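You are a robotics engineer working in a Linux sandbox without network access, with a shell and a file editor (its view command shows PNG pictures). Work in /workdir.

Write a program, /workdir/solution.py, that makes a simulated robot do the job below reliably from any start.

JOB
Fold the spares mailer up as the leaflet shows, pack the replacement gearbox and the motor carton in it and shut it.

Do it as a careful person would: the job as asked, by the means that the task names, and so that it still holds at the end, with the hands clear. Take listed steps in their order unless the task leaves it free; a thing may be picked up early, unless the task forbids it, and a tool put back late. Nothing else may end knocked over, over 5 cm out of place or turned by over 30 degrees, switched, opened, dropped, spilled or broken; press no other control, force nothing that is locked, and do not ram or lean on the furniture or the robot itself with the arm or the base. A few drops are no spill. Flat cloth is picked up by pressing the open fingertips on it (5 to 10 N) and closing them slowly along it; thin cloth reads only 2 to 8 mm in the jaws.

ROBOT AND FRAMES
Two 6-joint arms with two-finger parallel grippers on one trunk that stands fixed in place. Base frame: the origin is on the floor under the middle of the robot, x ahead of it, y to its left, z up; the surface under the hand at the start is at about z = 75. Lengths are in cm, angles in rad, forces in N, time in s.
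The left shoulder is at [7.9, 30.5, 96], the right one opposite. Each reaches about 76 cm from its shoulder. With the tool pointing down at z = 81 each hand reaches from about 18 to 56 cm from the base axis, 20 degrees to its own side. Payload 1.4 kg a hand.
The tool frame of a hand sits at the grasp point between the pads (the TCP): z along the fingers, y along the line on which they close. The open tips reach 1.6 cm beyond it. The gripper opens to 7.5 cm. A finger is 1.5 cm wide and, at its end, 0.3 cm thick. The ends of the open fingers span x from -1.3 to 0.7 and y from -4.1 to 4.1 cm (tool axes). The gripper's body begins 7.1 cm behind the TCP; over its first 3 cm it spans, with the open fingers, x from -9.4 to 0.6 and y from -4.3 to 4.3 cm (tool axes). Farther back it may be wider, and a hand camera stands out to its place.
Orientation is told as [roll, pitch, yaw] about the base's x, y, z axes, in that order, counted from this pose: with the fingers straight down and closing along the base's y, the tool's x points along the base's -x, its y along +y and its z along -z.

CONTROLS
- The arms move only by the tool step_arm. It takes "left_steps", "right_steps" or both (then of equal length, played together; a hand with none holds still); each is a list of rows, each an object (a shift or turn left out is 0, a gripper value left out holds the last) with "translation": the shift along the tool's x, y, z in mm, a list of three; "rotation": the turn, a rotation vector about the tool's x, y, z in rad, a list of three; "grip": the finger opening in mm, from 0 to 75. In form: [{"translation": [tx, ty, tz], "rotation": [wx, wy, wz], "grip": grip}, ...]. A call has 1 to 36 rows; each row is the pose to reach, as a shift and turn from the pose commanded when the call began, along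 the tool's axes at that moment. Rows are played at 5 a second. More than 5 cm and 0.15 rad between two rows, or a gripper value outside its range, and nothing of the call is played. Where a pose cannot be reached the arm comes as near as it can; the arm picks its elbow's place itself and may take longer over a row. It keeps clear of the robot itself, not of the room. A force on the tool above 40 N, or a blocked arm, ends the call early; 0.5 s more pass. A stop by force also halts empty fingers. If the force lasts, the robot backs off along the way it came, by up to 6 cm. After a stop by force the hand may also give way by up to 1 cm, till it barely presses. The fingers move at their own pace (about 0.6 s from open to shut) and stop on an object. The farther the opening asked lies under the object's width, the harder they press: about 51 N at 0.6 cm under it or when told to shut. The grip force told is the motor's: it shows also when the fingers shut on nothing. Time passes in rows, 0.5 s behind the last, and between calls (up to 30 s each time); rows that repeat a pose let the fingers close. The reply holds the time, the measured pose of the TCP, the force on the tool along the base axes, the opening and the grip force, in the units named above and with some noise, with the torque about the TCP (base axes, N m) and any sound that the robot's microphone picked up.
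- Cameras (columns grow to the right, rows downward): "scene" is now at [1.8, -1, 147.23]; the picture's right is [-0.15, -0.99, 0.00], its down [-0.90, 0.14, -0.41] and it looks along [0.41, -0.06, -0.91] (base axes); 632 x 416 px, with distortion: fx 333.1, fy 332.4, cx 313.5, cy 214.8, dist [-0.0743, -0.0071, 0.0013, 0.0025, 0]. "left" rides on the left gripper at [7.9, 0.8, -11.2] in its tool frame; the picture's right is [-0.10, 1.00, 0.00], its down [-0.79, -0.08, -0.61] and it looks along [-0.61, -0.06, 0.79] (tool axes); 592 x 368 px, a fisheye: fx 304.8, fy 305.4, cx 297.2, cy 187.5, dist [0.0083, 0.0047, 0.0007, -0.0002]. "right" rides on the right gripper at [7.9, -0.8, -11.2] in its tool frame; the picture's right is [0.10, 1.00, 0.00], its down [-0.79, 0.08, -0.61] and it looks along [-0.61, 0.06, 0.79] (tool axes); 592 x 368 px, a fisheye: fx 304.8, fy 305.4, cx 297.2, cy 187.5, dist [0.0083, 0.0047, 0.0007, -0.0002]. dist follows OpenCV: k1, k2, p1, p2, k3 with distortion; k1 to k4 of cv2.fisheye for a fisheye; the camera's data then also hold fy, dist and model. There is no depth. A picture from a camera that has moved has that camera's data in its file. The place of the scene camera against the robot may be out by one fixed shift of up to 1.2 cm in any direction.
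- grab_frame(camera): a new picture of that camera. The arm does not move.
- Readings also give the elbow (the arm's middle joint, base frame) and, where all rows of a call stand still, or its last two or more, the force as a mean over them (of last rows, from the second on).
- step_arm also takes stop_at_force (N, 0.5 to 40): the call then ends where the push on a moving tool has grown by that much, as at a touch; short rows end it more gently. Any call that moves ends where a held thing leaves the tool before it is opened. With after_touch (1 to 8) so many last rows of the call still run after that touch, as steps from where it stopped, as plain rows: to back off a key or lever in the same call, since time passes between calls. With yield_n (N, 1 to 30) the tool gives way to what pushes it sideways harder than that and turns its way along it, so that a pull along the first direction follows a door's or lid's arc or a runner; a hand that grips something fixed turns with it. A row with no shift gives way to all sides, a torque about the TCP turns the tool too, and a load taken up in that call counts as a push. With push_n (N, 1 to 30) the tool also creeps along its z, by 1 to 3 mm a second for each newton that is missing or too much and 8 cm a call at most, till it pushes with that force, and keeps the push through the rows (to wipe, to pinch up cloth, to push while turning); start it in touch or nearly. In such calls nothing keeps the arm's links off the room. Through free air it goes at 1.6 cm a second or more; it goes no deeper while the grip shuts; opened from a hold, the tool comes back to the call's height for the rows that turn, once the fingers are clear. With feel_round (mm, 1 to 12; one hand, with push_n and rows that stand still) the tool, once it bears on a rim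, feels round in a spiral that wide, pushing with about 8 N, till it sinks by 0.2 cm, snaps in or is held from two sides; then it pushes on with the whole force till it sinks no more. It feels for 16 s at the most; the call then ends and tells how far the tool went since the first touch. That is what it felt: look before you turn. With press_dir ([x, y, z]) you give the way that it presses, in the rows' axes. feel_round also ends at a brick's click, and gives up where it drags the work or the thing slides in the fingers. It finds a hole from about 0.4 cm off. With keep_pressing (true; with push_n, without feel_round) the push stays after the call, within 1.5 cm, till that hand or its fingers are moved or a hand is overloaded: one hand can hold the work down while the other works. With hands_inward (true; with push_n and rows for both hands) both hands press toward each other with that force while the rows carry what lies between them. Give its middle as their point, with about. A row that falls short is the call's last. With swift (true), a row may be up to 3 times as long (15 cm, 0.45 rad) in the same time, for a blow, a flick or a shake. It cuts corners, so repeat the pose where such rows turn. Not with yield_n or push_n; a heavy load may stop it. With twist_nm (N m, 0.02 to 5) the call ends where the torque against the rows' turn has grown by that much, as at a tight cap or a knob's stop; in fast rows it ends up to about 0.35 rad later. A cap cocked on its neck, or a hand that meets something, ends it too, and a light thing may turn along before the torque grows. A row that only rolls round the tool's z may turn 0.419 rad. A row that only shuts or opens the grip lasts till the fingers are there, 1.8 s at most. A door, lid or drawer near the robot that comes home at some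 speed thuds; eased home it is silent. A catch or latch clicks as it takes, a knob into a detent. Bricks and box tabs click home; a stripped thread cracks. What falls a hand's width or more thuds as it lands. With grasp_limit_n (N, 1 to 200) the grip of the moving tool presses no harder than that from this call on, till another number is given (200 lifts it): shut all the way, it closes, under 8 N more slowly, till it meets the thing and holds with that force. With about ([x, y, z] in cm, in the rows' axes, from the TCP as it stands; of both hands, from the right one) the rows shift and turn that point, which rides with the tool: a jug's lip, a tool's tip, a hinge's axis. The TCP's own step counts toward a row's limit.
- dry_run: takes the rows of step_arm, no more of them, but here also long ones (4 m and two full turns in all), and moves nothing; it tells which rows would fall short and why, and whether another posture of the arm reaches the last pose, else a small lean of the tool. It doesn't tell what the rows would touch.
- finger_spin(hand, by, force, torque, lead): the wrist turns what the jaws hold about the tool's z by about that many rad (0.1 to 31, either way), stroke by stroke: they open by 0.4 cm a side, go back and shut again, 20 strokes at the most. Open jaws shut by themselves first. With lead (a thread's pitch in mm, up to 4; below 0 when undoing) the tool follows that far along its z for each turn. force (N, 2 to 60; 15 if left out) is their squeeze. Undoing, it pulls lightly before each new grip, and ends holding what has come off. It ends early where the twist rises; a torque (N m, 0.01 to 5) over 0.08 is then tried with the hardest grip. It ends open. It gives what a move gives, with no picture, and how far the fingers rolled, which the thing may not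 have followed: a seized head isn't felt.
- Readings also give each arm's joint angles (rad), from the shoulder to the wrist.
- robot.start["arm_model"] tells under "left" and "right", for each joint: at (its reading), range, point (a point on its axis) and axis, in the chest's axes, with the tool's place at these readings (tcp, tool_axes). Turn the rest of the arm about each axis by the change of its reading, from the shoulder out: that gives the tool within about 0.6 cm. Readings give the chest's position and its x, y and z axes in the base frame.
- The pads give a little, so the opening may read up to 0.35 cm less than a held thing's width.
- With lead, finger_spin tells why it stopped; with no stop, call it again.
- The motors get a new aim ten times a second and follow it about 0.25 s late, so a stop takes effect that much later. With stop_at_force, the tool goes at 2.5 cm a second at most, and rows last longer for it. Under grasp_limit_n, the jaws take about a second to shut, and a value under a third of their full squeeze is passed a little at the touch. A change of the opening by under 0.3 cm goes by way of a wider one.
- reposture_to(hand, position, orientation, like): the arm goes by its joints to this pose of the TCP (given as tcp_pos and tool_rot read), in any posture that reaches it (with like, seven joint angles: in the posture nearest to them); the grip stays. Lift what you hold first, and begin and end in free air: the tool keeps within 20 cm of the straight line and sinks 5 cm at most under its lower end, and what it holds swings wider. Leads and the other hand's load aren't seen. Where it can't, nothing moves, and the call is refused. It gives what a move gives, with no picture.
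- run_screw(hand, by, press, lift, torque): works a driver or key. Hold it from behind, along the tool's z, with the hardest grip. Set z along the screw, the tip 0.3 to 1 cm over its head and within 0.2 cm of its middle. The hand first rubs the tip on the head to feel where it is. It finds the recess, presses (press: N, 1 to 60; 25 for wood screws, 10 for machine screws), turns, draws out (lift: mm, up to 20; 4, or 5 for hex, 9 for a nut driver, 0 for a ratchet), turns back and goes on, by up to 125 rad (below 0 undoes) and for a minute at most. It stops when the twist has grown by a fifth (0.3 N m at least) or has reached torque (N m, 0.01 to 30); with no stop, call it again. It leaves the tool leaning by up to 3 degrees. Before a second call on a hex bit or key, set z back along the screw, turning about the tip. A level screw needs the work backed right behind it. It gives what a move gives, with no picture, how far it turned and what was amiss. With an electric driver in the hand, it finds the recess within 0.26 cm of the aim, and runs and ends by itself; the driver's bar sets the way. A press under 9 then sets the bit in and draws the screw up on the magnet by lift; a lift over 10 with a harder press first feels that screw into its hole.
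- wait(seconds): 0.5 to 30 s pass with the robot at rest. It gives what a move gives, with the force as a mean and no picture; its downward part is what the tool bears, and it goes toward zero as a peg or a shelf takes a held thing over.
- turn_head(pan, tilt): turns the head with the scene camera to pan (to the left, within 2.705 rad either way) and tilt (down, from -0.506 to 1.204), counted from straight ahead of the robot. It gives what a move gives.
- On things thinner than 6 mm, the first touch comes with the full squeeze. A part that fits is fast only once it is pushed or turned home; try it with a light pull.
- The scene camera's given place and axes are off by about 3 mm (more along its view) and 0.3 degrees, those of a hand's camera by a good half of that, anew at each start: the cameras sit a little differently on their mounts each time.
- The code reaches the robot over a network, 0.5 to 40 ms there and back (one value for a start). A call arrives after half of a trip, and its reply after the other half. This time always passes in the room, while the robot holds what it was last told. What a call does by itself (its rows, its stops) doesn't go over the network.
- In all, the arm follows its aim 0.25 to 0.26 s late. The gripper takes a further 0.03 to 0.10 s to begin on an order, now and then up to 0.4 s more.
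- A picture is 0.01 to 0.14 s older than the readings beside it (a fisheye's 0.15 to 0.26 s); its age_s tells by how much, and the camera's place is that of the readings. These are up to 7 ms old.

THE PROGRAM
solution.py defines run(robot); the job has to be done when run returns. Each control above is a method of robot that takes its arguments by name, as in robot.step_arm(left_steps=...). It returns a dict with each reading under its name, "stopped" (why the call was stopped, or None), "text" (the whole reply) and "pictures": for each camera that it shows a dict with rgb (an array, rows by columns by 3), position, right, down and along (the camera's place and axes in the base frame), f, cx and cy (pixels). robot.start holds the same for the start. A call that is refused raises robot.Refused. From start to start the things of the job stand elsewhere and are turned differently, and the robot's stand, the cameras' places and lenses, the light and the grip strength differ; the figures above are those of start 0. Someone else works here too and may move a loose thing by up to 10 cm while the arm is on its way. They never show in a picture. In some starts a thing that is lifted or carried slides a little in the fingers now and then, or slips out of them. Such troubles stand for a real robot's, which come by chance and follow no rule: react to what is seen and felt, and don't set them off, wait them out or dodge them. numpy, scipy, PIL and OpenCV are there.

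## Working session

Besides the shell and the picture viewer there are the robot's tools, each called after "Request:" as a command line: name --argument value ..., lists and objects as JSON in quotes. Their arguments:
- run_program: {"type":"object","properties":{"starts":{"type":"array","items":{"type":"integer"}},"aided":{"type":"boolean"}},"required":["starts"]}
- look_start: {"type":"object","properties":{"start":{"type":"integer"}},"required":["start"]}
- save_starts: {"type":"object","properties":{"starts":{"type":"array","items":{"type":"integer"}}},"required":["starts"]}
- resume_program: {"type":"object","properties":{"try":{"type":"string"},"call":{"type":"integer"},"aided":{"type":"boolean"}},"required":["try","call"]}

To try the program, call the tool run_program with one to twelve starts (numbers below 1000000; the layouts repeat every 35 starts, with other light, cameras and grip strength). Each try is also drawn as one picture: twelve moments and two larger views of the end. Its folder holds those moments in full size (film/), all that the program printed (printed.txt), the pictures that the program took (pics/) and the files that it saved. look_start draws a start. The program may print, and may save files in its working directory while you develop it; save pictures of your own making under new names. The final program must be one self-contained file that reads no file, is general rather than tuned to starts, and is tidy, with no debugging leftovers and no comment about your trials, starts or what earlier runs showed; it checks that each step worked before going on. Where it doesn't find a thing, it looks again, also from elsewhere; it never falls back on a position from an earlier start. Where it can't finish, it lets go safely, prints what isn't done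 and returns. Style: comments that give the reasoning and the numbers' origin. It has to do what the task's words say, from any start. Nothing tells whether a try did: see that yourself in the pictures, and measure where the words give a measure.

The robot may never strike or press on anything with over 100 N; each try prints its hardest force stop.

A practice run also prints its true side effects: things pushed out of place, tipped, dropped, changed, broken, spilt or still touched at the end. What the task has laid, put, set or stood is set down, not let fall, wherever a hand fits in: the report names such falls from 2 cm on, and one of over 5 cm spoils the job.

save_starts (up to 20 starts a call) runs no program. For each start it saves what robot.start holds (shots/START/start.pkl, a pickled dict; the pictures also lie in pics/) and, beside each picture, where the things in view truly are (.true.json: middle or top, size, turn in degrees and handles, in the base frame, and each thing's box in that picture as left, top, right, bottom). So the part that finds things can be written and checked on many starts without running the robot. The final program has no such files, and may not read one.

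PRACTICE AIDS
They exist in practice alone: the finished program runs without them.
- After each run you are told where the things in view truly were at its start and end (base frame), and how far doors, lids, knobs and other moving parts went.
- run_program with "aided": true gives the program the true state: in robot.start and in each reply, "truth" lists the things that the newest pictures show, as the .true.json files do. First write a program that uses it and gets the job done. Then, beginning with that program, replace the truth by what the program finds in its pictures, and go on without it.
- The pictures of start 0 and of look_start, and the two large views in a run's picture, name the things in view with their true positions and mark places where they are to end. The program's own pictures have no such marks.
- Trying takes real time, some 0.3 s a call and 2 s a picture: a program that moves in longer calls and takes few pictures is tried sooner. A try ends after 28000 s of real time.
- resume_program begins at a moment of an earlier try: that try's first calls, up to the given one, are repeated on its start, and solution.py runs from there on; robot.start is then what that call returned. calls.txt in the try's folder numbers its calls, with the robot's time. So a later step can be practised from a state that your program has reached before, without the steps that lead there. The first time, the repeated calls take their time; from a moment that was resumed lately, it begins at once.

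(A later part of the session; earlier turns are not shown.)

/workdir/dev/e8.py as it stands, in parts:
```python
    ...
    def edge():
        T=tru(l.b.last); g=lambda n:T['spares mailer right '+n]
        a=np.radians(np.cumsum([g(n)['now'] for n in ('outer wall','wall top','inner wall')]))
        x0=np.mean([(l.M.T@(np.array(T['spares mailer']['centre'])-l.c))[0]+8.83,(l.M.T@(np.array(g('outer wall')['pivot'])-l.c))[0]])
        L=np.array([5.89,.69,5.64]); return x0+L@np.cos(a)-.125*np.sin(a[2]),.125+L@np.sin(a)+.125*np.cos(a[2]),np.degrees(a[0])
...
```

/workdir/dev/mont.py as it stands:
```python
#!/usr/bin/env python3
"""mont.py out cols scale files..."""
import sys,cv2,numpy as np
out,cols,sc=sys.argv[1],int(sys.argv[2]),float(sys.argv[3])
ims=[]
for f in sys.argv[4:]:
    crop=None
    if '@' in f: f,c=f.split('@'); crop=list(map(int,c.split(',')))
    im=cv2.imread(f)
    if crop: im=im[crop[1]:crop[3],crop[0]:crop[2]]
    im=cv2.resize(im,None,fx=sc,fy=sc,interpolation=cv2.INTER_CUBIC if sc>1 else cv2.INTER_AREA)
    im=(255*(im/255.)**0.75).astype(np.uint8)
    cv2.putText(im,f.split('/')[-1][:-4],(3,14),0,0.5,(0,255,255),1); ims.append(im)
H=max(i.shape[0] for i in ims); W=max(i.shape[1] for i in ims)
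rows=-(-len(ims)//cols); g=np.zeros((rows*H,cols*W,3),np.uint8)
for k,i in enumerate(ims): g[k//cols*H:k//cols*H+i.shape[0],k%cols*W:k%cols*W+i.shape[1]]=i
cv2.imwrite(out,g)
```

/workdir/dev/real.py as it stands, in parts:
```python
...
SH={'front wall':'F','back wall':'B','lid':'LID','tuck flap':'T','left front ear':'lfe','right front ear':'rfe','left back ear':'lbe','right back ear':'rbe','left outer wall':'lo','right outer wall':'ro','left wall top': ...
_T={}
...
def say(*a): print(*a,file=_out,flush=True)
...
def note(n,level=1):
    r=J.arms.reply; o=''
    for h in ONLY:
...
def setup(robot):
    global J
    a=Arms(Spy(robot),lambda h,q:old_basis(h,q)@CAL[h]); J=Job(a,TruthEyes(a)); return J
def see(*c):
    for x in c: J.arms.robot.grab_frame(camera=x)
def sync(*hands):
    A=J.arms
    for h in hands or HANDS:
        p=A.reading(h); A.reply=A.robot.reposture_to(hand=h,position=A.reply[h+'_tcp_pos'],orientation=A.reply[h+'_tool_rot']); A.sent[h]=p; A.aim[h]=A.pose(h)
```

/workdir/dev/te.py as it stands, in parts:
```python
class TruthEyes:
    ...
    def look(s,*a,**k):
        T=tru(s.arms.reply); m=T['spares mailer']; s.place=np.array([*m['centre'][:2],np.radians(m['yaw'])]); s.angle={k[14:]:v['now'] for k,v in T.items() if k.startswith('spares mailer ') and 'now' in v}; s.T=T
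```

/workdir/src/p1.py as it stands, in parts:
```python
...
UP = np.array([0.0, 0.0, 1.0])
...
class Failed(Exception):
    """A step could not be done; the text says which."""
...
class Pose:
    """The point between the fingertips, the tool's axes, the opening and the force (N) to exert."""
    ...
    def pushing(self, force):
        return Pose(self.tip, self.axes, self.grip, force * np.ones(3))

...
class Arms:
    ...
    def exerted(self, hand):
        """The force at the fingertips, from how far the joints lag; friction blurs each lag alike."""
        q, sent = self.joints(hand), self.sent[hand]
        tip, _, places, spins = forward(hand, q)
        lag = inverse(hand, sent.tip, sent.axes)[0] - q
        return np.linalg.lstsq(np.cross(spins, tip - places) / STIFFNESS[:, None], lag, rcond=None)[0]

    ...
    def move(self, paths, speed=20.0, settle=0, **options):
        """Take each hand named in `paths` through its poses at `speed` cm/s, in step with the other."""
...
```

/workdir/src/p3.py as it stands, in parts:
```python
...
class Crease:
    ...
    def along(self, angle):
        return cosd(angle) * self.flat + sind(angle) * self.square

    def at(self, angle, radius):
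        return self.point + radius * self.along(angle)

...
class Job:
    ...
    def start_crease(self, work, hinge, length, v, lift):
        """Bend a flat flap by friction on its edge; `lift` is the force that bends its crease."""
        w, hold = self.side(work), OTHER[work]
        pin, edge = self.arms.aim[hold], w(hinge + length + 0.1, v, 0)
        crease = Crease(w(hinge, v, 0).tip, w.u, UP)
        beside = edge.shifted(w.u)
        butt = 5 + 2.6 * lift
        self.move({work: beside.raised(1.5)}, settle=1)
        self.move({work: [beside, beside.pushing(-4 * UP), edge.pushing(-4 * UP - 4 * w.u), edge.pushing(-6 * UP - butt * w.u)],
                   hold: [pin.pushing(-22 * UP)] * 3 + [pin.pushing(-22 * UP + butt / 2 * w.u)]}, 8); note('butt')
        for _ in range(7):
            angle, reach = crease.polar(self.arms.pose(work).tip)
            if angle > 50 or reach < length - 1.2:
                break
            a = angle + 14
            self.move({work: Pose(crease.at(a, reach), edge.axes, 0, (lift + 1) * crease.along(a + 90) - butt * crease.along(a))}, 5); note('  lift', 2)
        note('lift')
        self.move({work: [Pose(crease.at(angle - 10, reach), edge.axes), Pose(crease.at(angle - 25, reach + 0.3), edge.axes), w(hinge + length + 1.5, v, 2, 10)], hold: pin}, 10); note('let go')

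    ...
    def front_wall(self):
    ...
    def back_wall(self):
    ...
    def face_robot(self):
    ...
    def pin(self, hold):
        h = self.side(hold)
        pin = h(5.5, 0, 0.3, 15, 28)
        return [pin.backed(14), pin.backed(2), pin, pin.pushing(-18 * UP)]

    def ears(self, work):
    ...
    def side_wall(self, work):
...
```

```bash
cd /workdir && cat dev/real.py dev/te.py dev/mk2.sh dev/e10.py dev/last.sh dev/h.py; cat tmp/t.py tmp/t2.py
```

```text
import pickle, time
np.set_printoptions(precision=1,suppress=True,linewidth=200)
SH={'front wall':'F','back wall':'B','lid':'LID','tuck flap':'T','left front ear':'lfe','right front ear':'rfe','left back ear':'lbe','right back ear':'rbe','left outer wall':'lo','right outer wall':'ro','left wall top':'lt','right wall top':'rt','left inner wall':'li','right inner wall':'ri','left lid wing':'lw','right lid wing':'rw'}
_T={}
def tru(r):
    t=r['truth']; t=t['things'] if isinstance(t,dict) else t
    _T.update({x['name']:x for x in t}); return _T
def tline(r):
    T=tru(r); m=T['spares mailer']
    return f"M{m['centre']} {m['yaw']} tilt{m['tilt']} "+' '.join(f"{v}={T['spares mailer '+k]['now']:.0f}" for k,v in SH.items() if 'spares mailer '+k in T and abs(T['spares mailer '+k]['now'])>=1.5)
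_out=open('log.txt','w')
def say(*a): print(*a,file=_out,flush=True)
def extra(r): return [l for l in r['text'].split('\n') if not l.startswith(('t:','left_','right_','left j','right j','chest','head','stops so'))]
ONLY=HANDS
def note(n,level=1):
    r=J.arms.reply; o=''
    for h in ONLY:
        s=J.side(h); A=np.array([s.u,s.v,UP]); o+=f" {h[0].upper()}{A@(J.arms.pose(h).tip-s.origin)}F{A@J.arms.exerted(h)}"
    say(f"{'#' if level>1 else ''}{r['t']} {n}:{o} |",tline(r))
class Spy:
    def __init__(s,r): s.r=r; s.start=r.start; s.Refused=r.Refused; tru(r.start)
    def __getattr__(s,n):
        def f(**k):
            r=getattr(s.r,n)(**k)
            if 'truth' in r: tru(r)
            if n=='step_arm' and extra(r): say('   !',r['t'],extra(r))
            return r
        return f
def skew(v): return np.array([[0,-v[2],v[1]],[v[2],0,-v[0]],[-v[1],v[0],0]])
def old_basis(h,q):
    t,R,P,A=forward(h,q); p=t-R@TIP; tip=p+R@[0,0,1.6]; Jm=np.vstack([np.cross(A,tip-P).T,A.T])/57.3; Z=np.zeros((3,3))
    pts=[(1.47,(P[1]+P[2])/2,2),(0.98,(P[2]+P[3])/2,3),(0.47,(P[3]+P[4])/2,4),(0.4,P[4],5),(0.7,p+R@[-4.4,0,-9],6)]
    g=np.array([sum(m*.0981*((c-P[j])[0]*A[j][1]-(c-P[j])[1]*A[j][0]) for m,c,k in pts if j<k) for j in range(6)])-[0,7,5,.5,0,0]
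    return np.hstack([Jm*1.5,np.vstack([R,Z])*.15,np.vstack([Z,R])/57.3*.3,np.vstack([np.eye(3),Z])*1.0,np.vstack([-skew(tip-P[0]),np.eye(3)])[:,:2]/57.3*1.0,(Jm*g)[:,1:5]*[.1,.1,.5,.5]])
def setup(robot):
    global J
    a=Arms(Spy(robot),lambda h,q:old_basis(h,q)@CAL[h]); J=Job(a,TruthEyes(a)); return J
def see(*c):
    for x in c: J.arms.robot.grab_frame(camera=x)
def sync(*hands):
    A=J.arms
    for h in hands or HANDS:
        p=A.reading(h); A.reply=A.robot.reposture_to(hand=h,position=A.reply[h+'_tcp_pos'],orientation=A.reply[h+'_tool_rot']); A.sent[h]=p; A.aim[h]=A.pose(h)
class TruthEyes:
    def __init__(s,arms): s.arms=arms; s.look()
    def look(s,*a,**k):
        T=tru(s.arms.reply); m=T['spares mailer']; s.place=np.array([*m['centre'][:2],np.radians(m['yaw'])]); s.angle={k[14:]:v['now'] for k,v in T.items() if k.startswith('spares mailer ') and 'now' in v}; s.T=T
#!/bin/bash
cd /workdir; cat src/p1.py src/p3.py dev/te.py dev/cal24.py dev/real.py "$@" > solution.py; python3 -m py_compile solution.py; date
def run(robot):
    J=setup(robot); look=lambda:(see('scene'),J.eyes.look())
    J.move({h:Pose([33,32*SIGN[h],95],TOOL_DOWN) for h in HANDS})
    try:
        for k in range(5):
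            J.swing([39,2,np.pi]); look()
            if abs(wrap(J.eyes.place[2]-np.pi))<.15: break
        J.front_wall(); look(); J.back_wall(); look(); J.face_robot(); look()
        J.ears('right'); look(); see('right'); J.side_wall('right'); look(); see('right','left')
    except Failed as e: say(e); see('scene')
#!/bin/bash
cd /workdir; date; D=$(ls -d runs/*|tail -1); echo $D; grep -v "^#" $D/log.txt;  dev/mont.py tmp/m.png ${1:-3} ${2:-0.8} $(ls $D/pics/*.png | grep -v /000_|tail -${3:-9})
"""harness: runs src on the replica with truth"""
import sys; sys.path.insert(0,'/workdir/dev')
from rep import Rep
from lib0 import tru, tline
exec(open('/workdir/src/p1.py').read()); exec(open('/workdir/src/p3.py').read())
np.set_printoptions(precision=1,suppress=True,linewidth=200)
exec(open('/workdir/dev/te.py').read())
QUIET=False; ONLY=HANDS
LEVEL=1
def note(n,level=1):
    if QUIET or level>LEVEL: return
    r=J.arms.reply; o=''
    for h in ONLY:
        s=J.side(h); A=np.array([s.u,s.v,UP]); o+=f" {h[0].upper()}{A@(J.arms.pose(h).tip-s.origin)}F{A@J.arms.exerted(h)}"
    print(f"{r['t']} {n}:{o} |",tline(r),r['text'],{k:(v[0],v[-1]) for k,v in R.hits.items()} or ''); R.hits.clear(); R.snap(n)
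def setup(pre={},**k):
    global R,J
    R=Rep(**k); R.preset(**pre); a=Arms(R,lambda h,q:np.zeros(6)); J=Job(a,TruthEyes(a)); return R,J
exec(open('/workdir/dev/h.py').read())
R,J=setup(pose=(37.6,1.5,-173),items=((45,45,0),(45,-45,0))); R.views=[(90,10)]
J.front_wall(); J.eyes.look(); J.back_wall(); J.eyes.look(); J.face_robot()
R.save(n=16)
exec(open('/workdir/dev/h.py').read())
R,J=setup(pose=(42,0,-90),items=((45,45,0),(45,-45,0)),pre=dict(F=140,B=140)); R.views=[(0,10)]; ONLY=['right']
J.ears('right'); J.eyes.look(); J.side_wall('right')
R.save(n=16)
```

```bash
cd /workdir && sed -n 1,22p runs/024_start24/log.txt | cut -c1-220; ls runs | tail -5; cat runs/023_start24/log.txt | cut -c1-200 | head -40
```

```text
5.6 swing: L[6.2 7.5 0.5]F[-0.1 -0.2 -9.2] R[ 6.2 -9.4  0.2]F[ 0.  -0.  -7.5] | M[37.6, -1.3, 75.1] -107.0 tilt0 
11.2 swing: L[12.4 -4.   0.5]F[ 0.  -4.1 -9. ] R[7.6 3.3 0.2]F[-1.8  3.1 -8.3] | M[37.4, 1.0, 75.1] -164.0 tilt0 
12.3 swing: L[12.3 -3.8  4.1]F[0.4 0.4 1.6] R[7.9 3.3 3.9]F[0.2 0.2 2.1] | M[37.5, 1.0, 75.2] -164.0 tilt0 
14.9 swing: L[ 9.6 -0.9  0.4]F[-0.2 -0.1 -9.2] R[11.4  1.2  0.2]F[-0.1 -0.2 -7.8] | M[37.5, 1.0, 75.1] -164.0 tilt0 
17.9 swing: L[ 9.6 -5.   0.5]F[ -1.3  -5.3 -10.2] R[9.7 3.5 0.2]F[-2.6  2.5 -7.9] | M[37.4, 1.6, 75.2] -173.0 tilt0 
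19.0 swing: L[ 9.5 -4.9  4.2]F[ 0.3 -0.2  1.6] R[9.8 3.6 3.9]F[-0.2  0.2  1.8] | M[37.4, 1.6, 75.2] -173.0 tilt0 
26.7 butt: L[10.1  2.2  0.2]F[-15.1   0.3  -6.5] R[ 2.1  3.  -0.1]F[ -7.4  -0.1 -20.9] | M[37.4, 1.5, 75.1] -173.0 tilt0 
#28.0   lift: L[9.9 2.1 1.2]F[-16.4   0.4   2.2] R[ 2.1  3.  -0.1]F[ -7.4  -0.2 -20.9] | M[37.4, 1.5, 75.1] -173.0 tilt0 F=9
#28.8   lift: L[9.8 2.2 1.6]F[-16.5   0.8   2.3] R[ 2.1  3.  -0.1]F[ -7.4  -0.2 -20.9] | M[37.4, 1.5, 75.1] -173.0 tilt0 F=12
#29.5   lift: L[9.8 2.1 1.7]F[-16.3   0.9   1.8] R[ 2.1  3.  -0.1]F[ -7.6  -0.2 -21. ] | M[37.4, 1.5, 75.1] -173.0 tilt0 F=14
#30.2   lift: L[9.8 2.1 1.7]F[-16.2   0.9   2.1] R[ 2.1  3.  -0.1]F[ -7.6  -0.2 -21. ] | M[37.4, 1.5, 75.1] -173.0 tilt0 F=14
#31.0   lift: L[9.8 2.1 1.7]F[-16.1   0.9   2.1] R[ 2.1  3.  -0.1]F[ -7.8  -0.2 -21.1] | M[37.4, 1.5, 75.1] -173.0 tilt0 F=14
#31.7   lift: L[9.8 2.1 1.7]F[-16.1   0.9   2.1] R[ 2.2  3.  -0.1]F[ -7.8  -0.2 -21.1] | M[37.4, 1.5, 75.1] -173.0 tilt0 F=14
#32.5   lift: L[9.8 2.1 1.7]F[-16.1   0.9   2.1] R[ 2.2  3.  -0.1]F[ -7.8  -0.2 -21.1] | M[37.4, 1.5, 75.1] -173.0 tilt0 F=14
32.5 lift: L[9.8 2.1 1.7]F[-16.1   0.9   2.1] R[ 2.2  3.  -0.1]F[ -7.8  -0.2 -21.1] | M[37.4, 1.5, 75.1] -173.0 tilt0 F=14
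35.2 let go: L[12.   2.7  1.9]F[0.1 0.  0.8] R[ 2.4  2.9 -0. ]F[ -1.3  -0.4 -15.4] | M[37.4, 1.4, 75.1] -173.0 tilt0 
37.8 around: L[7.2 3.3 2.3]F[-2.3 -0.9 -1.6] R[ 2.4  2.9 -0. ]F[ -1.7  -0.5 -15.8] | M[37.4, 1.3, 75.1] -174.0 tilt0 
40.7 pinch: L[7.1 3.  2.3]F[ 0. -0.  0.] R[30.   0.2 10.3]F[-0.6 -0.3 -0.5] | M[37.4, 1.3, 75.2] -174.0 tilt0 
44.7 140: L[13.8  2.9  0.6]F[ 1.5 -0.4 -1.3] R[29.9  0.2 10.3]F[-0.7 -0.3 -0.6] | M[37.4, 1.3, 75.2] -174.0 tilt0 
48.4 tilt: L[7.7 3.6 1.9]F[-1.  -0.1 -0.5] R[30.1 -0.   5.3]F[-1.1 -0.5 -1. ] | M[37.4, 1.3, 75.2] -174.0 tilt0 
49.8 under: L[7.8 3.5 1.9]F[-1.5 -0.1 -1.2] R[22.1  0.   1. ]F[-0.4 -0.6  0. ] | M[37.4, 1.3, 75.2] -174.0 tilt0 
51.7 off: L[8.4 4.3 7.2]F[0.8 0.4 1.4] R[22.1  0.1  1. ]F[-0.3 -0.7  0.1] | M[37.4, 1.3, 75.2] -174.0 tilt0 
020_start24
021_start24
022_start24
023_start24
024_start24
4.65 0 0 11 0
28.2 butt: L[10.2  2.3  0.2]F[-10.1   0.1  -6.1] | M[37.6, 1.6, 75.1] -173.0 tilt0 
29.3 12: L[10.1  2.3  1.1]F[-10.5   0.    2.9] | M[37.6, 1.5, 75.1] -173.0 tilt0 F=8
30.1 18: L[10.   2.3  1.5]F[-10.4   0.    3.2] | M[37.6, 1.5, 75.1] -173.0 tilt0 F=12
30.8 24: L[9.9 2.3 1.7]F[-10.1   0.2   3.8] | M[37.6, 1.5, 75.1] -173.0 tilt0 F=14
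31.5 32: L[9.8 2.4 2.2]F[-10.3   0.1   3.3] | M[37.6, 1.5, 75.1] -173.0 tilt0 F=19
32.3 42: L[9.6 2.3 2.8]F[-10.5   0.4   2.1] | M[37.6, 1.5, 75.1] -173.0 tilt0 F=26
33.0 55: L[3.7 1.6 4.4]F[-2.   0.1  0.6] | M[37.6, 1.5, 75.1] -173.0 tilt0 F=7
34.1 off: L[10.8  2.5  6.5]F[ 0.2 -0.1  0.3] | M[37.6, 1.5, 75.1] -173.0 tilt0 F=7
4.65 3 0 11 3
38.4 butt: L[8.5 2.3 0.4]F[-10.2   0.   -6.9] | M[37.6, 1.5, 75.1] -173.0 tilt0 
39.5 12: L[8.3 2.2 1.6]F[-10.3  -0.2   1.3] | M[37.6, 1.5, 75.1] -173.0 tilt0 F=12
40.2 18: L[8.2 2.2 1.9]F[-10.    0.    1.2] | M[37.6, 1.5, 75.1] -173.0 tilt0 F=15
41.0 24: L[8.1 2.3 2.3]F[-9.9  0.1  1.6] | M[37.6, 1.5, 75.1] -173.0 tilt0 F=18
41.7 32: L[8.  2.3 2.7]F[-10.    0.1   1. ] | M[37.6, 1.5, 75.1] -173.0 tilt0 F=23
42.5 42: L[2.5 1.3 4.7]F[-2.3  0.1 -0.2] | M[37.6, 1.5, 75.1] -173.0 tilt0 F=7
43.8 off: L[10.4  2.4  4.9]F[ 0.3 -0.   0.7] | M[37.6, 1.5, 75.1] -173.0 tilt0 F=7
4.65 0 0 16 0
48.4 butt: L[10.1  2.4  0.2]F[-14.8  -0.2  -6.3] | M[37.6, 1.5, 75.1] -173.0 tilt0 F=7
49.6 12: L[9.8 2.4 1.4]F[-15.2  -0.3   0.1] | M[37.6, 1.5, 75.1] -173.0 tilt0 F=19
50.3 18: L[9.7 2.4 1.8]F[-14.9  -0.3  -0.2] | M[37.6, 1.5, 75.1] -173.0 tilt0 F=23
51.0 24: L[9.6 2.4 2.1]F[-14.3  -0.1   0.1] | M[37.6, 1.5, 75.1] -173.0 tilt0 F=26
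51.8 32: L[9.3 2.4 2.6]F[-14.   -0.2  -1. ] | M[37.6, 1.5, 75.1] -173.0 tilt0 F=31
52.7 42: L[8.9 2.4 3.2]F[-13.2  -0.2  -3. ] | M[37.6, 1.5, 75.1] -173.0 tilt0 F=39
53.4 55: L[8.2 2.5 4. ]F[-11.7   0.2  -5.9] | M[37.6, 1.5, 75.1] -173.0 tilt0 F=50
54.8 off: L[11.1  2.3  6.5]F[-0.3  0.6  0. ] | M[37.6, 1.5, 75.1] -173.0 tilt0 F=22
57.5 under: L[9.6 2.6 0.5]F[-1.2 -0.3 -0.8] | M[37.6, 1.5, 75.1] -173.0 tilt0 F=22
59.3 30: L[8.1 2.5 2.8]F[0.2 0.2 2.8] | M[37.6, 1.5, 75.2] -173.0 tilt0 F=43
60.6 60: L[7.  2.5 3.8]F[-1.4  0.5  3. ] | M[37.6, 1.5, 75.2] -173.0 tilt0 F=58
62.0 90: L[5.3 2.6 4.1]F[-4.7  0.2 -0. ] | M[37.6, 1.5, 75.1] -173.0 tilt0 F=80
63.2 110: L[3.8 2.6 4. ]F[-5.2  0.2 -3.2] | M[37.6, 1.5, 75.1] -173.0 tilt0 F=103
64.3 130: L[2.2 2.6 3.3]F[-3.9  0.  -4.5] | M[37.6, 1.5, 75.1] -173.0 tilt0 F=129
65.7 150: L[1.6 2.6 2.7]F[ -7.7  -0.9 -11.7] | M[37.6, 1.5, 75.1] -173.0 tilt0 F=140 lfe=-11 rfe=-11
68.6 off: L[14.   0.   8.2]F[-0.9 -0.1 -0.6] | M[37.6, 1.4, 75.1] -173.0 tilt0 F=72
```

```bash
cd /workdir && cat dev/rep.py
```

```text
"""Local MuJoCo replica with the robot's API (dev only)."""
import numpy as np, mujoco, cv2, copy
from scipy.spatial import ConvexHull
from scipy.spatial.transform import Rotation as Rot
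import sys; sys.path.insert(0,'/workdir/dev')
from lib0 import fk, ik, rpy_of, LO, HI, Rz, R0
TH=0.25
def mir(P,sx,sy=1): return [(sx*x,sy*y) for x,y in P]
def rect(x0,x1,y0,y1): return [(x0,y0),(x1,y0),(x1,y1),(x0,y1)]
EAR=[(8.49,4.95),(12.2,5.05),(12.65,5.4),(12.65,8.7),(10.3,10.2),(8.49,10.3)]
WING=[(7.7,10.85),(8.7,10.9),(10.2,11.7),(11.5,12.9),(12.65,14.6),(12.65,17.1),(7.7,18.9)]
TUCK=[(7.25,19.5),(7.25,22.65),(7.08,23.5),(6.6,24.2),(5.9,24.68),(5.05,24.85)]
# name,parent,pivot,axis,crease length,polys
PAN=[('front wall','base',(0,-4.65),(-1,0),17,[rect(-8.49,8.49,-9.4,-4.65),rect(1.1,8.49,-10.5,-9.4),rect(-8.49,-1.1,-10.5,-9.4)]),
 ('back wall','base',(0,4.65),(1,0),17,[rect(-8.49,8.49,4.65,10.53)]),
 ('lid','back wall',(0,10.53),(1,0),15.4,[rect(-7.7,7.7,10.53,19.5)]),
 ('tuck flap','lid',(0,19.5),(1,0),14.5,[TUCK+mir(TUCK,-1)])]
for s,n in ((1,'right'),(-1,'left')):
    a=(0,-s)
    PAN+=[(n+' front ear','front wall',(8.49*s,-7),a,5.35,[mir(EAR,s,-1)]),(n+' back ear','back wall',(8.49*s,7),a,5.35,[mir(EAR,s)]),
      (n+' lid wing','lid',(7.7*s,15),a,8,[mir(WING,s)]),(n+' outer wall','base',(8.83*s,0),a,9.3,[mir(rect(8.83,14.72,-4.75,4.75),s)]),
      (n+' wall top',n+' outer wall',(14.72*s,0),a,8.8,[mir(rect(14.72,15.41,-4.4,4.4),s)]),
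      (n+' inner wall',n+' wall top',(15.41*s,0),a,8.8,[mir([(15.41,-4.35),(21.05,-4.1),(21.05,4.1),(15.41,4.35)],s)])]
def box(x0,x1,y0,y1,z0,z1): return [(x,y,z) for x in (x0,x1) for y in (y0,y1) for z in (z0,z1)]
def cyl(a,b,r):
    a=np.array(a,float);b=np.array(b,float);d=(b-a)/np.linalg.norm(b-a);u=np.cross(d,[.3,.5,.81]);u/=np.linalg.norm(u);v=np.cross(d,u)
    return [c+r*(u*np.cos(t)+v*np.sin(t)) for c in (a,b) for t in np.arange(10)*np.pi/5]
class Refused(Exception): pass
class Rep:
    Refused=Refused
    def __init__(s,pose=(38,0,-90),mu=(0.8,0.45,0.45),My=1.35,edge=20,items=((45,30,0),(45,-30,0)),seed=0,err=0,lim={},soft=(0.004,0.95,0.99)):
        s.geo=[]; meshes=[]; s.rng=np.random.default_rng(seed)
        def G(V,kind,col,mass=None):
            n=f'g{len(s.geo)}'; V=np.array(V,float); s.geo.append([n,V,col])
            meshes.append(f'<mesh name="{n}" vertex="{" ".join(f"{v:.5f}" for v in V.ravel()/100)}"/>')
            at={'card':f'contype="1" conaffinity="15" friction="{mu[2]}"','left':f'contype="2" conaffinity="13" priority="2" condim="4" friction="{mu[0]} 0.002"','right':f'contype="4" conaffinity="11" priority="2" condim="4" friction="{mu[0]} 0.002"'}[kind]
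            return f'<geom name="{n}" type="mesh" mesh="{n}" {at} '+(f'mass="{mass}"' if mass else 'density="180"')+'/>'
        f=lambda v:' '.join(f'{x/100:.5f}' for x in v)
        def slab(P,o,col): return G([(x-o[0],y-o[1],z) for x,y in P for z in (-TH/2,TH/2)],'card',col)
        def kids(par,o):
            t=''
            for n,p,c,a,L,polys in PAN:
                if p!=par: continue
                col=(90,150,230) if 'ear' in n else (130,200,160) if 'wing' in n or 'tuck' in n else (110,165,205)
                t+=f'<body name="{n}" pos="{f([c[0]-o[0],c[1]-o[1],0])}"><joint name="{n}" axis="{a[0]} {a[1]} 0" range="-1.5 {np.radians(lim.get(n,140))}" armature="1e-5" damping="{L*3e-4}" frictionloss="{0.07*My*L/100}" solimpfriction="0.99 0.999 0.001" solreffriction="0.004 1"/>'+''.join(slab(P,c,col) for P in polys)+kids(n,c)+'</body>'
            return t
        W=f'<body name="base" pos="{f([pose[0],pose[1],75+TH/2])}" euler="0 0 {np.radians(pose[2])}"><joint type="free" armature="1e-5"/>'+slab(rect(-8.83,8.83,-4.65,4.65),(0,0),(95,145,185))+kids('base',(0,0))+'</body>'
        for n,p,z,m,c in (('replacement gearbox',items[0],(11.4,2.6,2.1),.08,(30,30,30)),('motor carton',items[1],(5.2,2.8,2.0),.03,(250,220,200))):
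            W+=f'<body name="{n}" pos="{f([p[0],p[1],75+z[2]/2])}" euler="0 0 {np.radians(p[2])}"><freejoint/>'+G(box(*[k*v/2 for v in z for k in (-1,1)]),'card',c,m)+'</body>'
        act='';eq=''
        for h,sg in (('left',1),('right',-1)):
            D=(120,70,70) if sg>0 else (70,70,120); Wh=(220,220,220)
            J=lambda i,ax,ref=0:f'<joint name="{h}{i}" axis="{ax}" ref="{ref}" armature="{[.03,.03,.03,.01,.01,.01][i]}" damping="{[7,7,7,1.2,1.2,1.0][i]}" frictionloss="{[.4,.5,.4,.09,.1,.05][i]}" solimpfriction="0.99 0.999 0.001"/>'
            fg=''
            for k in (1,-1):
                sec=[(1.3,-.4,.75,0,.2),(-1.6,-3.1,.8,.05,.55),(-5.2,-7.5,.8,.3,2.1),(-7,-7.5,.8,.37,2.3)]
                S=[[(x,k*y,z) for x in (a,b) for y in (c,d)] for z,a,b,c,d in sec]
                fg+=f'<body gravcomp="1"><joint name="{h}f{k}" type="slide" axis="0 {k} 0" range="0 0.0375" armature="0.5" damping="60"/>'+''.join(G(S[i]+S[i+1],h,D,.02) for i in range(3))+'</body>'
            W+=(f'<body pos="{f([6,30*sg,96])}" gravcomp="1">{J(0,f"0 0 {-sg}")}'+G(cyl((0,0,-6),(0,0,2),4),h,Wh,1)+
              f'<body pos="0.02 0 0" gravcomp="1">{J(1,"0 1 0")}'+G(cyl((0,0,0),(0,0,26.4),3.5),h,Wh,1.4)+
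              f'<body pos="0 0 0.264" gravcomp="1">{J(2,"0 1 0",np.pi/2)}'+G(cyl((0,0,6),(24.5,0,6),3.2),h,Wh,1)+
              f'<body pos="0.245 0 0.06" gravcomp="1">{J(3,"0 1 0",np.pi/2)}'+G(cyl((0,-3.5,0),(0,3.5,0),3),h,D,.3)+G(cyl((2,0,-7.4),(8,0,-7.4),3),h,D,.2)+
              f'<body pos="0 0 -0.074" gravcomp="1">{J(4,f"{sg} 0 0",np.pi/2)}{J(5,f"0 0 {sg}")}'+G(cyl((0,0,3),(0,0,-7),3),h,D,.4)+
              f'<body name="{h}tool" pos="-0.044 0 -0.1663" quat="0 0 1 0" gravcomp="1">'+G(box(-9.4,.6,-4.6,4.6,-10.1,-7.1),h,D,.5)+G(cyl((0,.8*sg,-9.5),(7.9,.8*sg,-12.5),.8),h,D,.01)+G(box(6.8,9.8,.8*sg-1.4,.8*sg+1.4,-13.5,-10.5),h,(40,40,40),.03)+fg+'</body>'*6)
            act+=''.join(f'<position joint="{h}{i}" kp="{k}"/>' for i,k in enumerate([80,80,80,10,10,10]))+f'<position name="{h}g" joint="{h}f1" kp="34000" forcerange="-102 102"/>'
            eq+=f'<joint joint1="{h}f1" joint2="{h}f-1" solref="0.004 1" solimp="0.99 0.999 0.001"/>'
        s.m=mujoco.MjModel.from_xml_string(f'''<mujoco><compiler angle="radian"/><option timestep="0.001" integrator="implicitfast" cone="elliptic" impratio="10" noslip_iterations="4"><flag multiccd="enable"/></option>
<default><geom solref="{soft[0]} 1" solimp="{soft[1]} {soft[2]} 0.001"/><joint solreflimit="0.004 1" solimplimit="0.98 0.995 0.001"/></default><asset>{"".join(meshes)}</asset>
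<worldbody><geom name="table" type="box" size="0.4 1 0.05" pos="{edge/100+.4} 0 0.7" contype="8" conaffinity="7" priority="1" friction="{mu[1]}"/>{W}</worldbody><equality>{eq}</equality><actuator>{act}</actuator></mujoco>''')
        m=s.m; s.d=d=mujoco.MjData(m); s.edge=edge
        for g in s.geo:
            H=ConvexHull(g[1]); F={}
            for t,e in zip(H.simplices,H.equations): F.setdefault(tuple(np.round(e,3)),set()).update(t)
            g+=[m.geom(g[0]).bodyid[0],[(np.array(e[:3]),list(v)) for e,v in F.items()]]
        s.jid=np.array([m.joint(p[0]).id for p in PAN]); s.qa=m.jnt_qposadr[s.jid]; s.My=np.array([My*p[4]/100 for p in PAN]); s.mx=np.full(len(PAN),np.radians(14.))
        s.aq={h:m.joint(h+'0').qposadr[0] for h in ('left','right')}; s.ac={'left':0,'right':7}
        s.off={h:s.rng.normal(0,err,3) for h in s.aq}
        s.cmd={}; s.g={}; s.lock={'left':False,'right':False}; s.film=[]; s.every=0; s.views=[(-60,30),(0,89)]; s.hits={}; s.sound=''
        for h,sg in (('left',1),('right',-1)):
            s.cmd[h]=(np.array([30,32.*sg,96]),R0.copy()); q=ik(h,*s.cmd[h])[0]; d.qpos[s.aq[h]:s.aq[h]+8]=[*q,.0375,.0375]; d.ctrl[s.ac[h]:s.ac[h]+7]=[*q,.0375]; s.g[h]=75
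        s.run(0.2); s.start=s.reply()
    def preset(s,**mx):
        from lib0 import SH
        for i,p in enumerate(PAN):
            v=mx.get(SH[p[0]])
            if v is None: continue
            v=np.atleast_1d(v); s.mx[i]=np.radians(v[0]); s.d.qpos[s.qa[i]]=np.radians(v[1] if len(v)>1 else 0.61*(v[0]-14))
        mujoco.mj_forward(s.m,s.d); s.run(0.3); s.start=s.reply()
    def run(s,T,qt=None):
        m,d=s.m,s.d; n=max(1,int(round(T/0.02))); c0=d.ctrl.copy()
        for k in range(n):
            for h,a in s.ac.items():
                if qt and h in qt: d.ctrl[a:a+6]=c0[a:a+6]+(qt[h]-c0[a:a+6])*(k+1)/n
                d.ctrl[a+6]+=np.clip((s.g[h]/2000 if s.g[h]>0 else -.003)-d.ctrl[a+6],-.00125,.00125)
            s.mx=np.maximum(s.mx,d.qpos[s.qa]); r=0.59*(s.mx-np.radians(14)); m.qpos_spring[s.qa]=r; m.jnt_stiffness[s.jid]=s.My*(1+0.1*(s.mx-.24))/(s.mx-r)
            for h in s.lock:
                j=[m.joint(h+n) for n in (' outer wall',' wall top',' inner wall')]; a=np.cumsum([d.qpos[x.qposadr[0]] for x in j])
                if not s.lock[h] and np.array([5.89,.69,5.8])@np.cos(a)>-.95 and abs(a[0]-1.57)<.2 and a[2]>4: s.lock[h]=True; s.sound='sound: a click'
                if s.lock[h]:
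                    for x in j[1:]: m.jnt_range[x.id]=[1.55,1.6]
            mujoco.mj_step(m,d,20)
            if d.ncon:
                ct=m.geom_contype[d.contact.geom]; 
                if (ct.sum(1)==6).any(): s.hits.setdefault('hands',[]).append(round(d.time,1))
            if s.every and int(d.time/s.every+1e-6)>int((d.time-.02)/s.every+1e-6): s.snap()
    def reply(s,stopped=None):
        d=s.d; r=dict(t=round(d.time,1),stopped=stopped,text=s.sound,pictures={}); s.sound=''
        for h,a in s.aq.items():
            q=d.qpos[a:a+6].copy(); p,R,P,A=fk(h,q,True); J=np.vstack([np.cross(A,(p-P)/100).T,A.T]); w=-np.linalg.lstsq(J.T,d.actuator_force[s.ac[h]:s.ac[h]+6],rcond=1e-2)[0]
            r.update({h+'_tcp_pos':np.round(p-s.off[h],2).tolist(),h+'_tool_rot':rpy_of(R).tolist(),h+'_force':np.round(w[:3],1).tolist(),h+'_width':round(max(0,(d.qpos[a+6]+d.qpos[a+7])*100),2),h+'_joint angles':np.insert(q,2,0).tolist()})
        T=[]
        for n,b in (('spares mailer','base'),('replacement gearbox',)*2,('motor carton',)*2):
            B=d.body(b); R=B.xmat.reshape(3,3); T.append(dict(name=n,centre=np.round(B.xpos*100,2).tolist(),yaw=round(np.degrees(np.arctan2(R[1,0],R[0,0])),1),tilt=round(np.degrees(np.arccos(min(1,R[2,2]))))))
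        for p,a in zip(PAN,s.qa): T.append(dict(name='spares mailer '+p[0],now=round(np.degrees(d.qpos[a]),1)))
        r['truth']=T; return r
    def step_arm(s,left_steps=None,right_steps=None,swift=False,grasp_limit_n=None,**kw):
        rows={h:v for h,v in (('left',left_steps),('right',right_steps)) if v}; c0=dict(s.cmd); k=3 if swift else 1
        for h in rows:
            if grasp_limit_n: s.m.actuator(h+'g').forcerange=np.array([-2,2])*min(51,grasp_limit_n)
        for i in range(len(next(iter(rows.values())))):
            qt={}
            for h,v in rows.items():
                p,R=c0[h]; w=v[i]; n=(p+R@np.array(w.get('translation',[0,0,0]))/10,R@Rot.from_rotvec(w.get('rotation',[0,0,0])).as_matrix())
                if np.linalg.norm(n[0]-s.cmd[h][0])>5*k or Rot.from_matrix(n[1].T@s.cmd[h][1]).magnitude()>.15*k: raise Refused('row too long')
                s.cmd[h]=n; s.g[h]=w.get('grip',s.g[h]); q,mg=ik(h,n[0]+s.off[h],n[1]); qt[h]=np.clip(q,LO,HI)
                cm=n[0]+n[1]@[7.9,0,-11.2]
                if cm[0]<19 and cm[2]<88: s.hits.setdefault('plate '+h,[]).append(round(s.d.time,1))
                if mg<0: s.hits.setdefault('reach '+h,[]).append(round(s.d.time,1))
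            s.run(0.2,qt)
        s.run(0.4); return s.reply()
    def wait(s,seconds): s.run(min(seconds,1)); return s.reply()
    def grab_frame(s,camera): return dict(pictures={},truth=s.reply()['truth'])
    def turn_head(s,pan,tilt): return s.reply()
    def draw(s,az,el,W=380,H=300,sc=8,c=(0,2,7)):
        B=s.d.body('base'); R=B.xmat.reshape(3,3); M=Rz(np.arctan2(R[1,0],R[0,0])); c=B.xpos*100+M@c
        a,e=np.radians([az,el]); back=M@[np.sin(a)*np.cos(e),-np.cos(a)*np.cos(e),np.sin(e)]; rt=M@[np.cos(a),np.sin(a),0]; V=np.array([rt,-np.cross(back,rt),-back])
        im=np.full((H,W,3),245,np.uint8); Z=np.full((H,W),1e9,np.float32); light=np.array([-.3,-.5,-.8])
        for n,P,col,b,F in s.geo:
            if col==(220,220,220): continue
            R=V@s.d.xmat[b].reshape(3,3); Q=(P@R.T+V@(s.d.xpos[b]*100-c))*sc+[W/2,H/2,0]
            for nn,ix in F:
                nn=R@nn
                if nn[2]>-.02: continue
                q=Q[ix]; x0,y0=np.maximum(np.floor(q[:,:2].min(0)).astype(int),0); x1,y1=np.minimum(np.ceil(q[:,:2].max(0)).astype(int)+1,[W,H])
                if x1<=x0 or y1<=y0: continue
                hull=cv2.convexHull(np.round((q[:,:2]-[x0,y0])*16).astype(np.int32)); mk=np.zeros((y1-y0,x1-x0),np.uint8); cv2.fillConvexPoly(mk,hull,1,8,4); cv2.polylines(mk,[hull],True,2,1,8,4)
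                z=np.clip(q[0,2]-((np.arange(x0,x1)[None]-q[0,0])*nn[0]+(np.arange(y0,y1)[:,None]-q[0,1])*nn[1])/nn[2],q[:,2].min(),q[:,2].max())
                zz=Z[y0:y1,x0:x1]; k=(mk>0)&(z<zz); zz[k]=z[k]; cc=np.array(col)*(.6+.4*max(0,nn@light)); im[y0:y1,x0:x1][k]=cc; im[y0:y1,x0:x1][k&(mk==2)]=cc*.5
        return im
    def snap(s,txt=''):
        im=np.vstack([s.draw(*v) for v in s.views]); cv2.putText(im,f'{s.d.time:.1f} {txt}',(3,14),0,.5,(0,0,200),1); im[:,-1]=0; im[-1]=0; s.film.append(im)
    def save(s,path='/workdir/tmp/m.png',cols=4,n=8):
        F=s.film
        if not F: return
        if len(F)>n: F=[F[int(round(i))] for i in np.linspace(0,len(F)-1,n)]
        cols=min(cols,len(F)); F=F+[0*F[0]]*(-len(F)%cols); cv2.imwrite(path,np.vstack([np.hstack(F[i:i+cols]) for i in range(0,len(F),cols)]))
if __name__=='__main__':
    import time
    r=Rep(); r.snap(); r.preset(F=140,B=140,lfe=140,rfe=140,lbe=140,rbe=140,ro=60,rt=110,ri=70); t=time.time(); r.run(5); print(time.time()-t); r.snap(); r.save()
    from lib0 import tline; print(tline(r.reply()))
```

```bash
cd /workdir && python3 - <<'E'
s=open('src/p3.py').read()
s=s.replace("""            a = angle + 14
            self.move({work: Pose(crease.at(a, reach), edge.axes, 0, (lift + 1) * crease.along(a + 90) - butt * crease.along(a))}, 5); note('  lift', 2)
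""","""            a = angle + 14
            push = max(self.arms.exerted(work) @ crease.along(angle + 90), 1.5 * lift)
            self.move({work: Pose(crease.at(a, reach), edge.axes, 0, push * crease.along(a + 90) - butt * crease.along(a))}, 5); note('  lift', 2)
""")
open('src/p3.py','w').write(s)
E
cat >> dev/real.py <<'E'
def need(**k):
    inv={v:n for n,v in SH.items()}
    for n,v in k.items():
        if _T['spares mailer '+inv[n]]['now']<v: raise Failed('need '+n)
E
cat > dev/e11.py <<'E'
def run(robot):
    J=setup(robot); look=lambda:(see('scene'),J.eyes.look()); sync()
    try:
        J.front_wall(); look(); need(F=60); J.back_wall(); look(); need(B=60); J.face_robot(); look()
        J.ears('right'); look(); see('right'); need(rfe=50,rbe=50); J.side_wall('right'); look(); see('right','left')
    except Failed as e: say(e); see('scene')
E
dev/mk2.sh dev/e11.py
```

```text
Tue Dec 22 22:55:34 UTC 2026
```

Request:
resume_program --try "024_start24" --call 8 --aided true

```text
start 24: the program ran to its end; ended at 30 s after 7 calls; force stops 1, the hardest at 40 N; side effects: spares box is still touched; picture: runs/025_start24/film.png
truly, at the start (base frame, cm): spares mailer middle [37.6, -1.3, 75.1], turned -107.0 degrees; replacement gearbox middle [55.8, 15.9, 76.0], turned 77.0 degrees; spares mailer inside top [38.0, -1.4, 75.3], turned -107.0 degrees; motor carton middle [53.0, -25.1, 76.0], turned 6.0 degrees; spares mailer right inner wall middle [32.2, -18.7, 75.1], turned to -0.0 degrees (shut 90.0, open 0.0); spares mailer left inner wall middle [43.0, 16.2, 75.1], turned to -0.0 degrees (shut 90.0, open 0.0); clipboard middle [45.5, 71.0, 75.9], turned -84.0 degrees; spares mailer left front ear middle [33.6,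 11.0, 75.1], turned to -0.0 degrees (shut 90.0, open 0.0); spares mailer right wall top middle [33.2, -15.7, 75.1], turned to -0.0 degrees (shut 90.0, open 0.0); spares mailer left wall top middle [42.1, 13.1, 75.1], turned to -0.0 degrees (shut 90.0, open 0.0); packing box middle [-7.0, 63.0, 79.0], turned 3.0 degrees; spares mailer left outer wall middle [41.1, 10.0, 75.1], turned to -0.0 degrees (shut 90.0, open 0.0); spares mailer right outer wall middle [34.1, -12.6, 75.1], turned to -0.0 degrees (shut 90.0, open 0.0); packing box lid middle [-7.5, 72.0, 89.0], turned to 105.0 degrees (shut 0.0, open 120.0); spares mailer right back ear middle [41.6, -13.5, 75.1], turned to 0.0 degrees (shut 90.0, open 0.0)
truly, at the end (base frame, cm): spares mailer middle [37.5, 1.1, 75.2], turned -174.0 degrees; replacement gearbox middle [57.4, 15.7, 76.0], turned 100.0 degrees; spares mailer inside top [37.5, 0.7, 75.3], turned -174.0 degrees; motor carton middle [53.0, -25.1, 76.0], turned 6.0 degrees; spares mailer front wall middle [36.6, 8.6, 75.2], turned to -0.4 degrees (shut 90.0, open 0.0); spares mailer back wall middle [38.3, -6.5, 75.1], turned to 0.2 degrees (shut 90.0, open 0.0); spares mailer right back ear middle [27.8, -7.5, 75.2], turned to 0.8 degrees (shut 90.0, open 0.0); spares mailer right front ear middle [26.2, 7.3, 75.2], turned to 0.4 degrees (shut 90.0, open 0.0); spares mailer right outer wall middle [25.7, -0.3, 75.2], turned to 0.4 degrees (shut 90.0, open 0.0); spares mailer lid middle [39.1, -13.9, 75.2], turned to 0.0 degrees (shut 90.0, open 0.0); spares mailer right wall top middle [22.5, -0.6, 75.2], turned to 0.0 degrees (shut 90.0, open 0.0); spares mailer left back ear middle [48.7, -5.2, 75.2], turned to 0.7 degrees (shut 90.0, open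 0.0); spares mailer left front ear middle [47.1, 9.6, 75.2], turned to 0.1 degrees (shut 90.0, open 0.0); spares mailer right lid wing middle [29.4, -14.9, 75.2], turned to 0.3 degrees (shut 90.0, open 0.0); spares mailer left outer wall middle [49.2, 2.4, 75.2], turned to 0.5 degrees (shut 90.0, open 0.0); spares mailer right inner wall middle [19.3, -1.0, 75.2], turned to 0.0 degrees (shut 90.0, open 0.0)
truly, parts that move: spares mailer right inner wall turns from 90 (shut) to 0 (open) degrees: -0 at the start, -0 to -0 on the way, 0 at the end; spares mailer left inner wall turns from 90 (shut) to 0 (open) degrees: -0 at the start, -0 to 0.1 on the way, 0.1 at the end; spares mailer left front ear turns from 90 (shut) to 0 (open) degrees: -0 at the start, -0 to 0.1 on the way, 0.1 at the end; spares mailer right wall top turns from 90 (shut) to 0 (open) degrees: -0 at the start, -0 to -0 on the way, 0 at the end; spares mailer left wall top turns from 90 (shut) to 0 (open) degrees: -0 at the start, -0 to 0.1 on the way, 0.1 at the end; spares mailer left outer wall turns from 90 (shut) to 0 (open) degrees: -0 at the start, -0 to 0.5 on the way, 0.5 at the end; spares mailer right outer wall turns from 90 (shut) to 0 (open) degrees: -0 at the start, -0 to 0.4 on the way, 0.4 at the end; packing box lid turns from 0 (shut) to 120 (open) degrees: 105 at the start, 105 to 105 on the way, 105 at the end
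```

```bash
cd /workdir && dev/last.sh
```

```text
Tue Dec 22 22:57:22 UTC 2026
runs/025_start24
28.1 butt: L[10.1  2.2  0.2]F[-15.2   0.3  -6.4] R[ 2.1  2.9 -0.1]F[ -7.6  -0.2 -20.7] | M[37.4, 1.6, 75.1] -173.0 tilt0 
   ! 29.7 ['stopped in row 4 (right hand): the force on the tool passed its limit at 40 N (the readings are from after the stop); the commanded pose is now the measured one']
a move was cut short
```

```bash
cd /workdir && cat runs/025_start24/log.txt | cut -c1-200; cat runs/025_start24/calls.txt | cut -c1-200; cat runs/025_start24/printed.txt | tail; ls runs/025_start24; grep -h "F\[" runs/02[12]*/log.txt | head -5 | cut -c1-250
```

```text
28.1 butt: L[10.1  2.2  0.2]F[-15.2   0.3  -6.4] R[ 2.1  2.9 -0.1]F[ -7.6  -0.2 -20.7] | M[37.4, 1.6, 75.1] -173.0 tilt0 
   ! 29.7 ['stopped in row 4 (right hand): the force on the tool passed its limit at 40 N (the readings are from after the stop); the commanded pose is now the measured one']
a move was cut short
1 1.6 s step_arm
2 5.6 s step_arm
3 11.2 s step_arm
4 12.3 s step_arm
5 12.4 s grab_frame
6 14.9 s step_arm
7 17.9 s step_arm
8 19.0 s step_arm
9 19.8 s reposture_to
10 20.5 s reposture_to
11 24.1 s step_arm
12 25.2 s step_arm
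13 28.1 s step_arm
14 29.7 s step_arm
15 29.7 s grab_frame
calls.txt
film
film.png
log.txt
pics
printed.txt
solution.py
28.6 butt: L[10.3  2.3  0.3]F[-6.4 -0.1 -3. ] | M[37.6, 1.6, 75.1] -173.0 tilt0 
29.4  4: L[10.3  2.3  0.5]F[-6.2 -0.   0.2] | M[37.6, 1.6, 75.1] -173.0 tilt0 
30.1  8: L[10.3  2.3  0.6]F[-5.9  0.2  2.7] | M[37.6, 1.6, 75.1] -173.0 tilt0 F=2
30.8  13: L[10.3  2.3  1. ]F[-5.9  0.5  3.4] | M[37.6, 1.6, 75.1] -173.0 tilt0 F=6
31.6  18: L[10.2  2.3  1.5]F[-5.7  0.6  4.1] | M[37.6, 1.6, 75.1] -173.0 tilt0 F=10
```

```bash
cd /workdir && python3 - <<'E'
s=open('dev/real.py').read()
s=s.replace("""F{A@J.arms.exerted(h)}\"""","""F{A@J.arms.exerted(h)}f{np.round(-A@r[h+'_force']).astype(int)}\"""")
open('dev/real.py','w').write(s)
s=open('src/p3.py').read()
s=s.replace("[pin.pushing(-22 * UP)] * 3 + [pin.pushing(-22 * UP + butt / 2 * w.u)]","[pin.pushing(-18 * UP)] * 3 + [pin.pushing(-18 * UP + butt / 2 * w.u)]")
open('src/p3.py','w').write(s)
E
dev/mk2.sh dev/e11.py
```

```text
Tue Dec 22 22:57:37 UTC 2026
```

Request:
resume_program --try "024_start24" --call 8 --aided true

```text
start 24: the program ran to its end; ended at 32 s after 9 calls; force stops 1, the hardest at 40 N; side effects: none; picture: runs/026_start24/film.png
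truly, at the start (base frame, cm): spares mailer middle [37.6, -1.3, 75.1], turned -107.0 degrees; replacement gearbox middle [55.8, 15.9, 76.0], turned 77.0 degrees; spares mailer inside top [38.0, -1.4, 75.3], turned -107.0 degrees; motor carton middle [53.0, -25.1, 76.0], turned 6.0 degrees; spares mailer right inner wall middle [32.2, -18.7, 75.1], turned to -0.0 degrees (shut 90.0, open 0.0); spares mailer left inner wall middle [43.0, 16.2, 75.1], turned to -0.0 degrees (shut 90.0, open 0.0); clipboard middle [45.5, 71.0, 75.9], turned -84.0 degrees; spares mailer left front ear middle [33.6, 11.0, 75.1], turned to -0.0 degrees (shut 90.0, open 0.0); spares mailer right wall top middle [33.2, -15.7, 75.1], turned to -0.0 degrees (shut 90.0, open 0.0); spares mailer left wall top middle [42.1, 13.1, 75.1], turned to -0.0 degrees (shut 90.0, open 0.0); packing box middle [-7.0, 63.0, 79.0], turned 3.0 degrees; spares mailer left outer wall middle [41.1, 10.0, 75.1], turned to -0.0 degrees (shut 90.0, open 0.0); spares mailer right outer wall middle [34.1, -12.6, 75.1], turned to -0.0 degrees (shut 90.0, open 0.0); packing box lid middle [-7.5, 72.0, 89.0], turned to 105.0 degrees (shut 0.0, open 120.0); spares mailer right back ear middle [41.6, -13.5, 75.1], turned to 0.0 degrees (shut 90.0, open 0.0)
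truly, at the end (base frame, cm): spares mailer middle [37.4, 1.2, 75.2], turned -174.0 degrees; replacement gearbox middle [57.4, 15.7, 76.0], turned 100.0 degrees; spares mailer inside top [37.5, 0.8, 75.3], turned -174.0 degrees; motor carton middle [53.0, -25.1, 76.0], turned 6.0 degrees; spares mailer back wall middle [38.3, -6.4, 75.1], turned to 0.1 degrees (shut 90.0, open 0.0); spares mailer front wall middle [36.6, 8.7, 75.4], turned to 4.0 degrees (shut 90.0, open 0.0); spares mailer right front ear middle [26.2, 7.4, 75.4], turned to 0.4 degrees (shut 90.0, open 0.0); spares mailer right back ear middle [27.8, -7.4, 75.2], turned to 0.7 degrees (shut 90.0, open 0.0); spares mailer right outer wall middle [25.7, -0.1, 75.2], turned to 0.6 degrees (shut 90.0, open 0.0); spares mailer lid middle [39.1, -13.8, 75.2], turned to -0.0 degrees (shut 90.0, open 0.0); spares mailer right wall top middle [22.4, -0.5, 75.2], turned to 0.0 degrees (shut 90.0, open 0.0); spares mailer left back ear middle [48.7, -5.0, 75.2], turned to 0.7 degrees (shut 90.0, open 0.0); spares mailer right lid wing middle [29.3, -14.8, 75.2], turned to 0.3 degrees (shut 90.0, open 0.0); spares mailer left front ear middle [47.1, 9.8, 75.4], turned to 0.1 degrees (shut 90.0, open 0.0); spares mailer left outer wall middle [49.2, 2.5, 75.2], turned to 0.2 degrees (shut 90.0, open 0.0); spares mailer right inner wall middle [19.3, -0.8, 75.3], turned to 0.0 degrees (shut 90.0, open 0.0)
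truly, parts that move: spares mailer right inner wall turns from 90 (shut) to 0 (open) degrees: -0 at the start, -0 to -0 on the way, 0 at the end; spares mailer left inner wall turns from 90 (shut) to 0 (open) degrees: -0 at the start, -0 to -0 on the way, -0 at the end; spares mailer left front ear turns from 90 (shut) to 0 (open) degrees: -0 at the start, -0 to 0.1 on the way, 0.1 at the end; spares mailer right wall top turns from 90 (shut) to 0 (open) degrees: -0 at the start, -0 to -0 on the way, 0 at the end; spares mailer left wall top turns from 90 (shut) to 0 (open) degrees: -0 at the start, -0 to -0 on the way, -0 at the end; spares mailer left outer wall turns from 90 (shut) to 0 (open) degrees: -0 at the start, -0 to 0.2 on the way, 0.2 at the end; spares mailer right outer wall turns from 90 (shut) to 0 (open) degrees: -0 at the start, -0 to 0.6 on the way, 0.6 at the end; packing box lid turns from 0 (shut) to 120 (open) degrees: 105 at the start, 105 to 105 on the way, 105 at the end
```

```bash
cd /workdir && dev/last.sh >/dev/null; cat $(ls -d runs/*|tail -1)/log.txt
```

```text
28.1 butt: L[10.1  2.2  0.2]F[-15.2   0.2  -6.4]f[-18  -3  -6] R[2.  2.8 0.1]F[ -7.8  -0.1 -17. ]f[ -7   1 -17] | M[37.4, 1.6, 75.1] -173.0 tilt0 
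#29.5   lift: L[9.9 2.2 1.4]F[-16.6   0.2   2.2]f[-17   0   1] R[2.1 2.8 0. ]F[ -7.9  -0.2 -17.1]f[ -8   1 -18] | M[37.4, 1.6, 75.1] -173.0 tilt0 F=11
#30.2   lift: L[9.7 2.2 2. ]F[-17.1   0.6   1.9]f[-19  -1   1] R[2.1 2.8 0. ]F[ -8.2  -0.2 -17.3]f[ -7   1 -18] | M[37.4, 1.5, 75.1] -173.0 tilt0 F=17
   ! 31.5 ['stopped in row 1 (right hand): the force on the tool passed its limit at 40 N (the readings are from after the stop); the commanded pose is now the measured one']
a move was cut short
```

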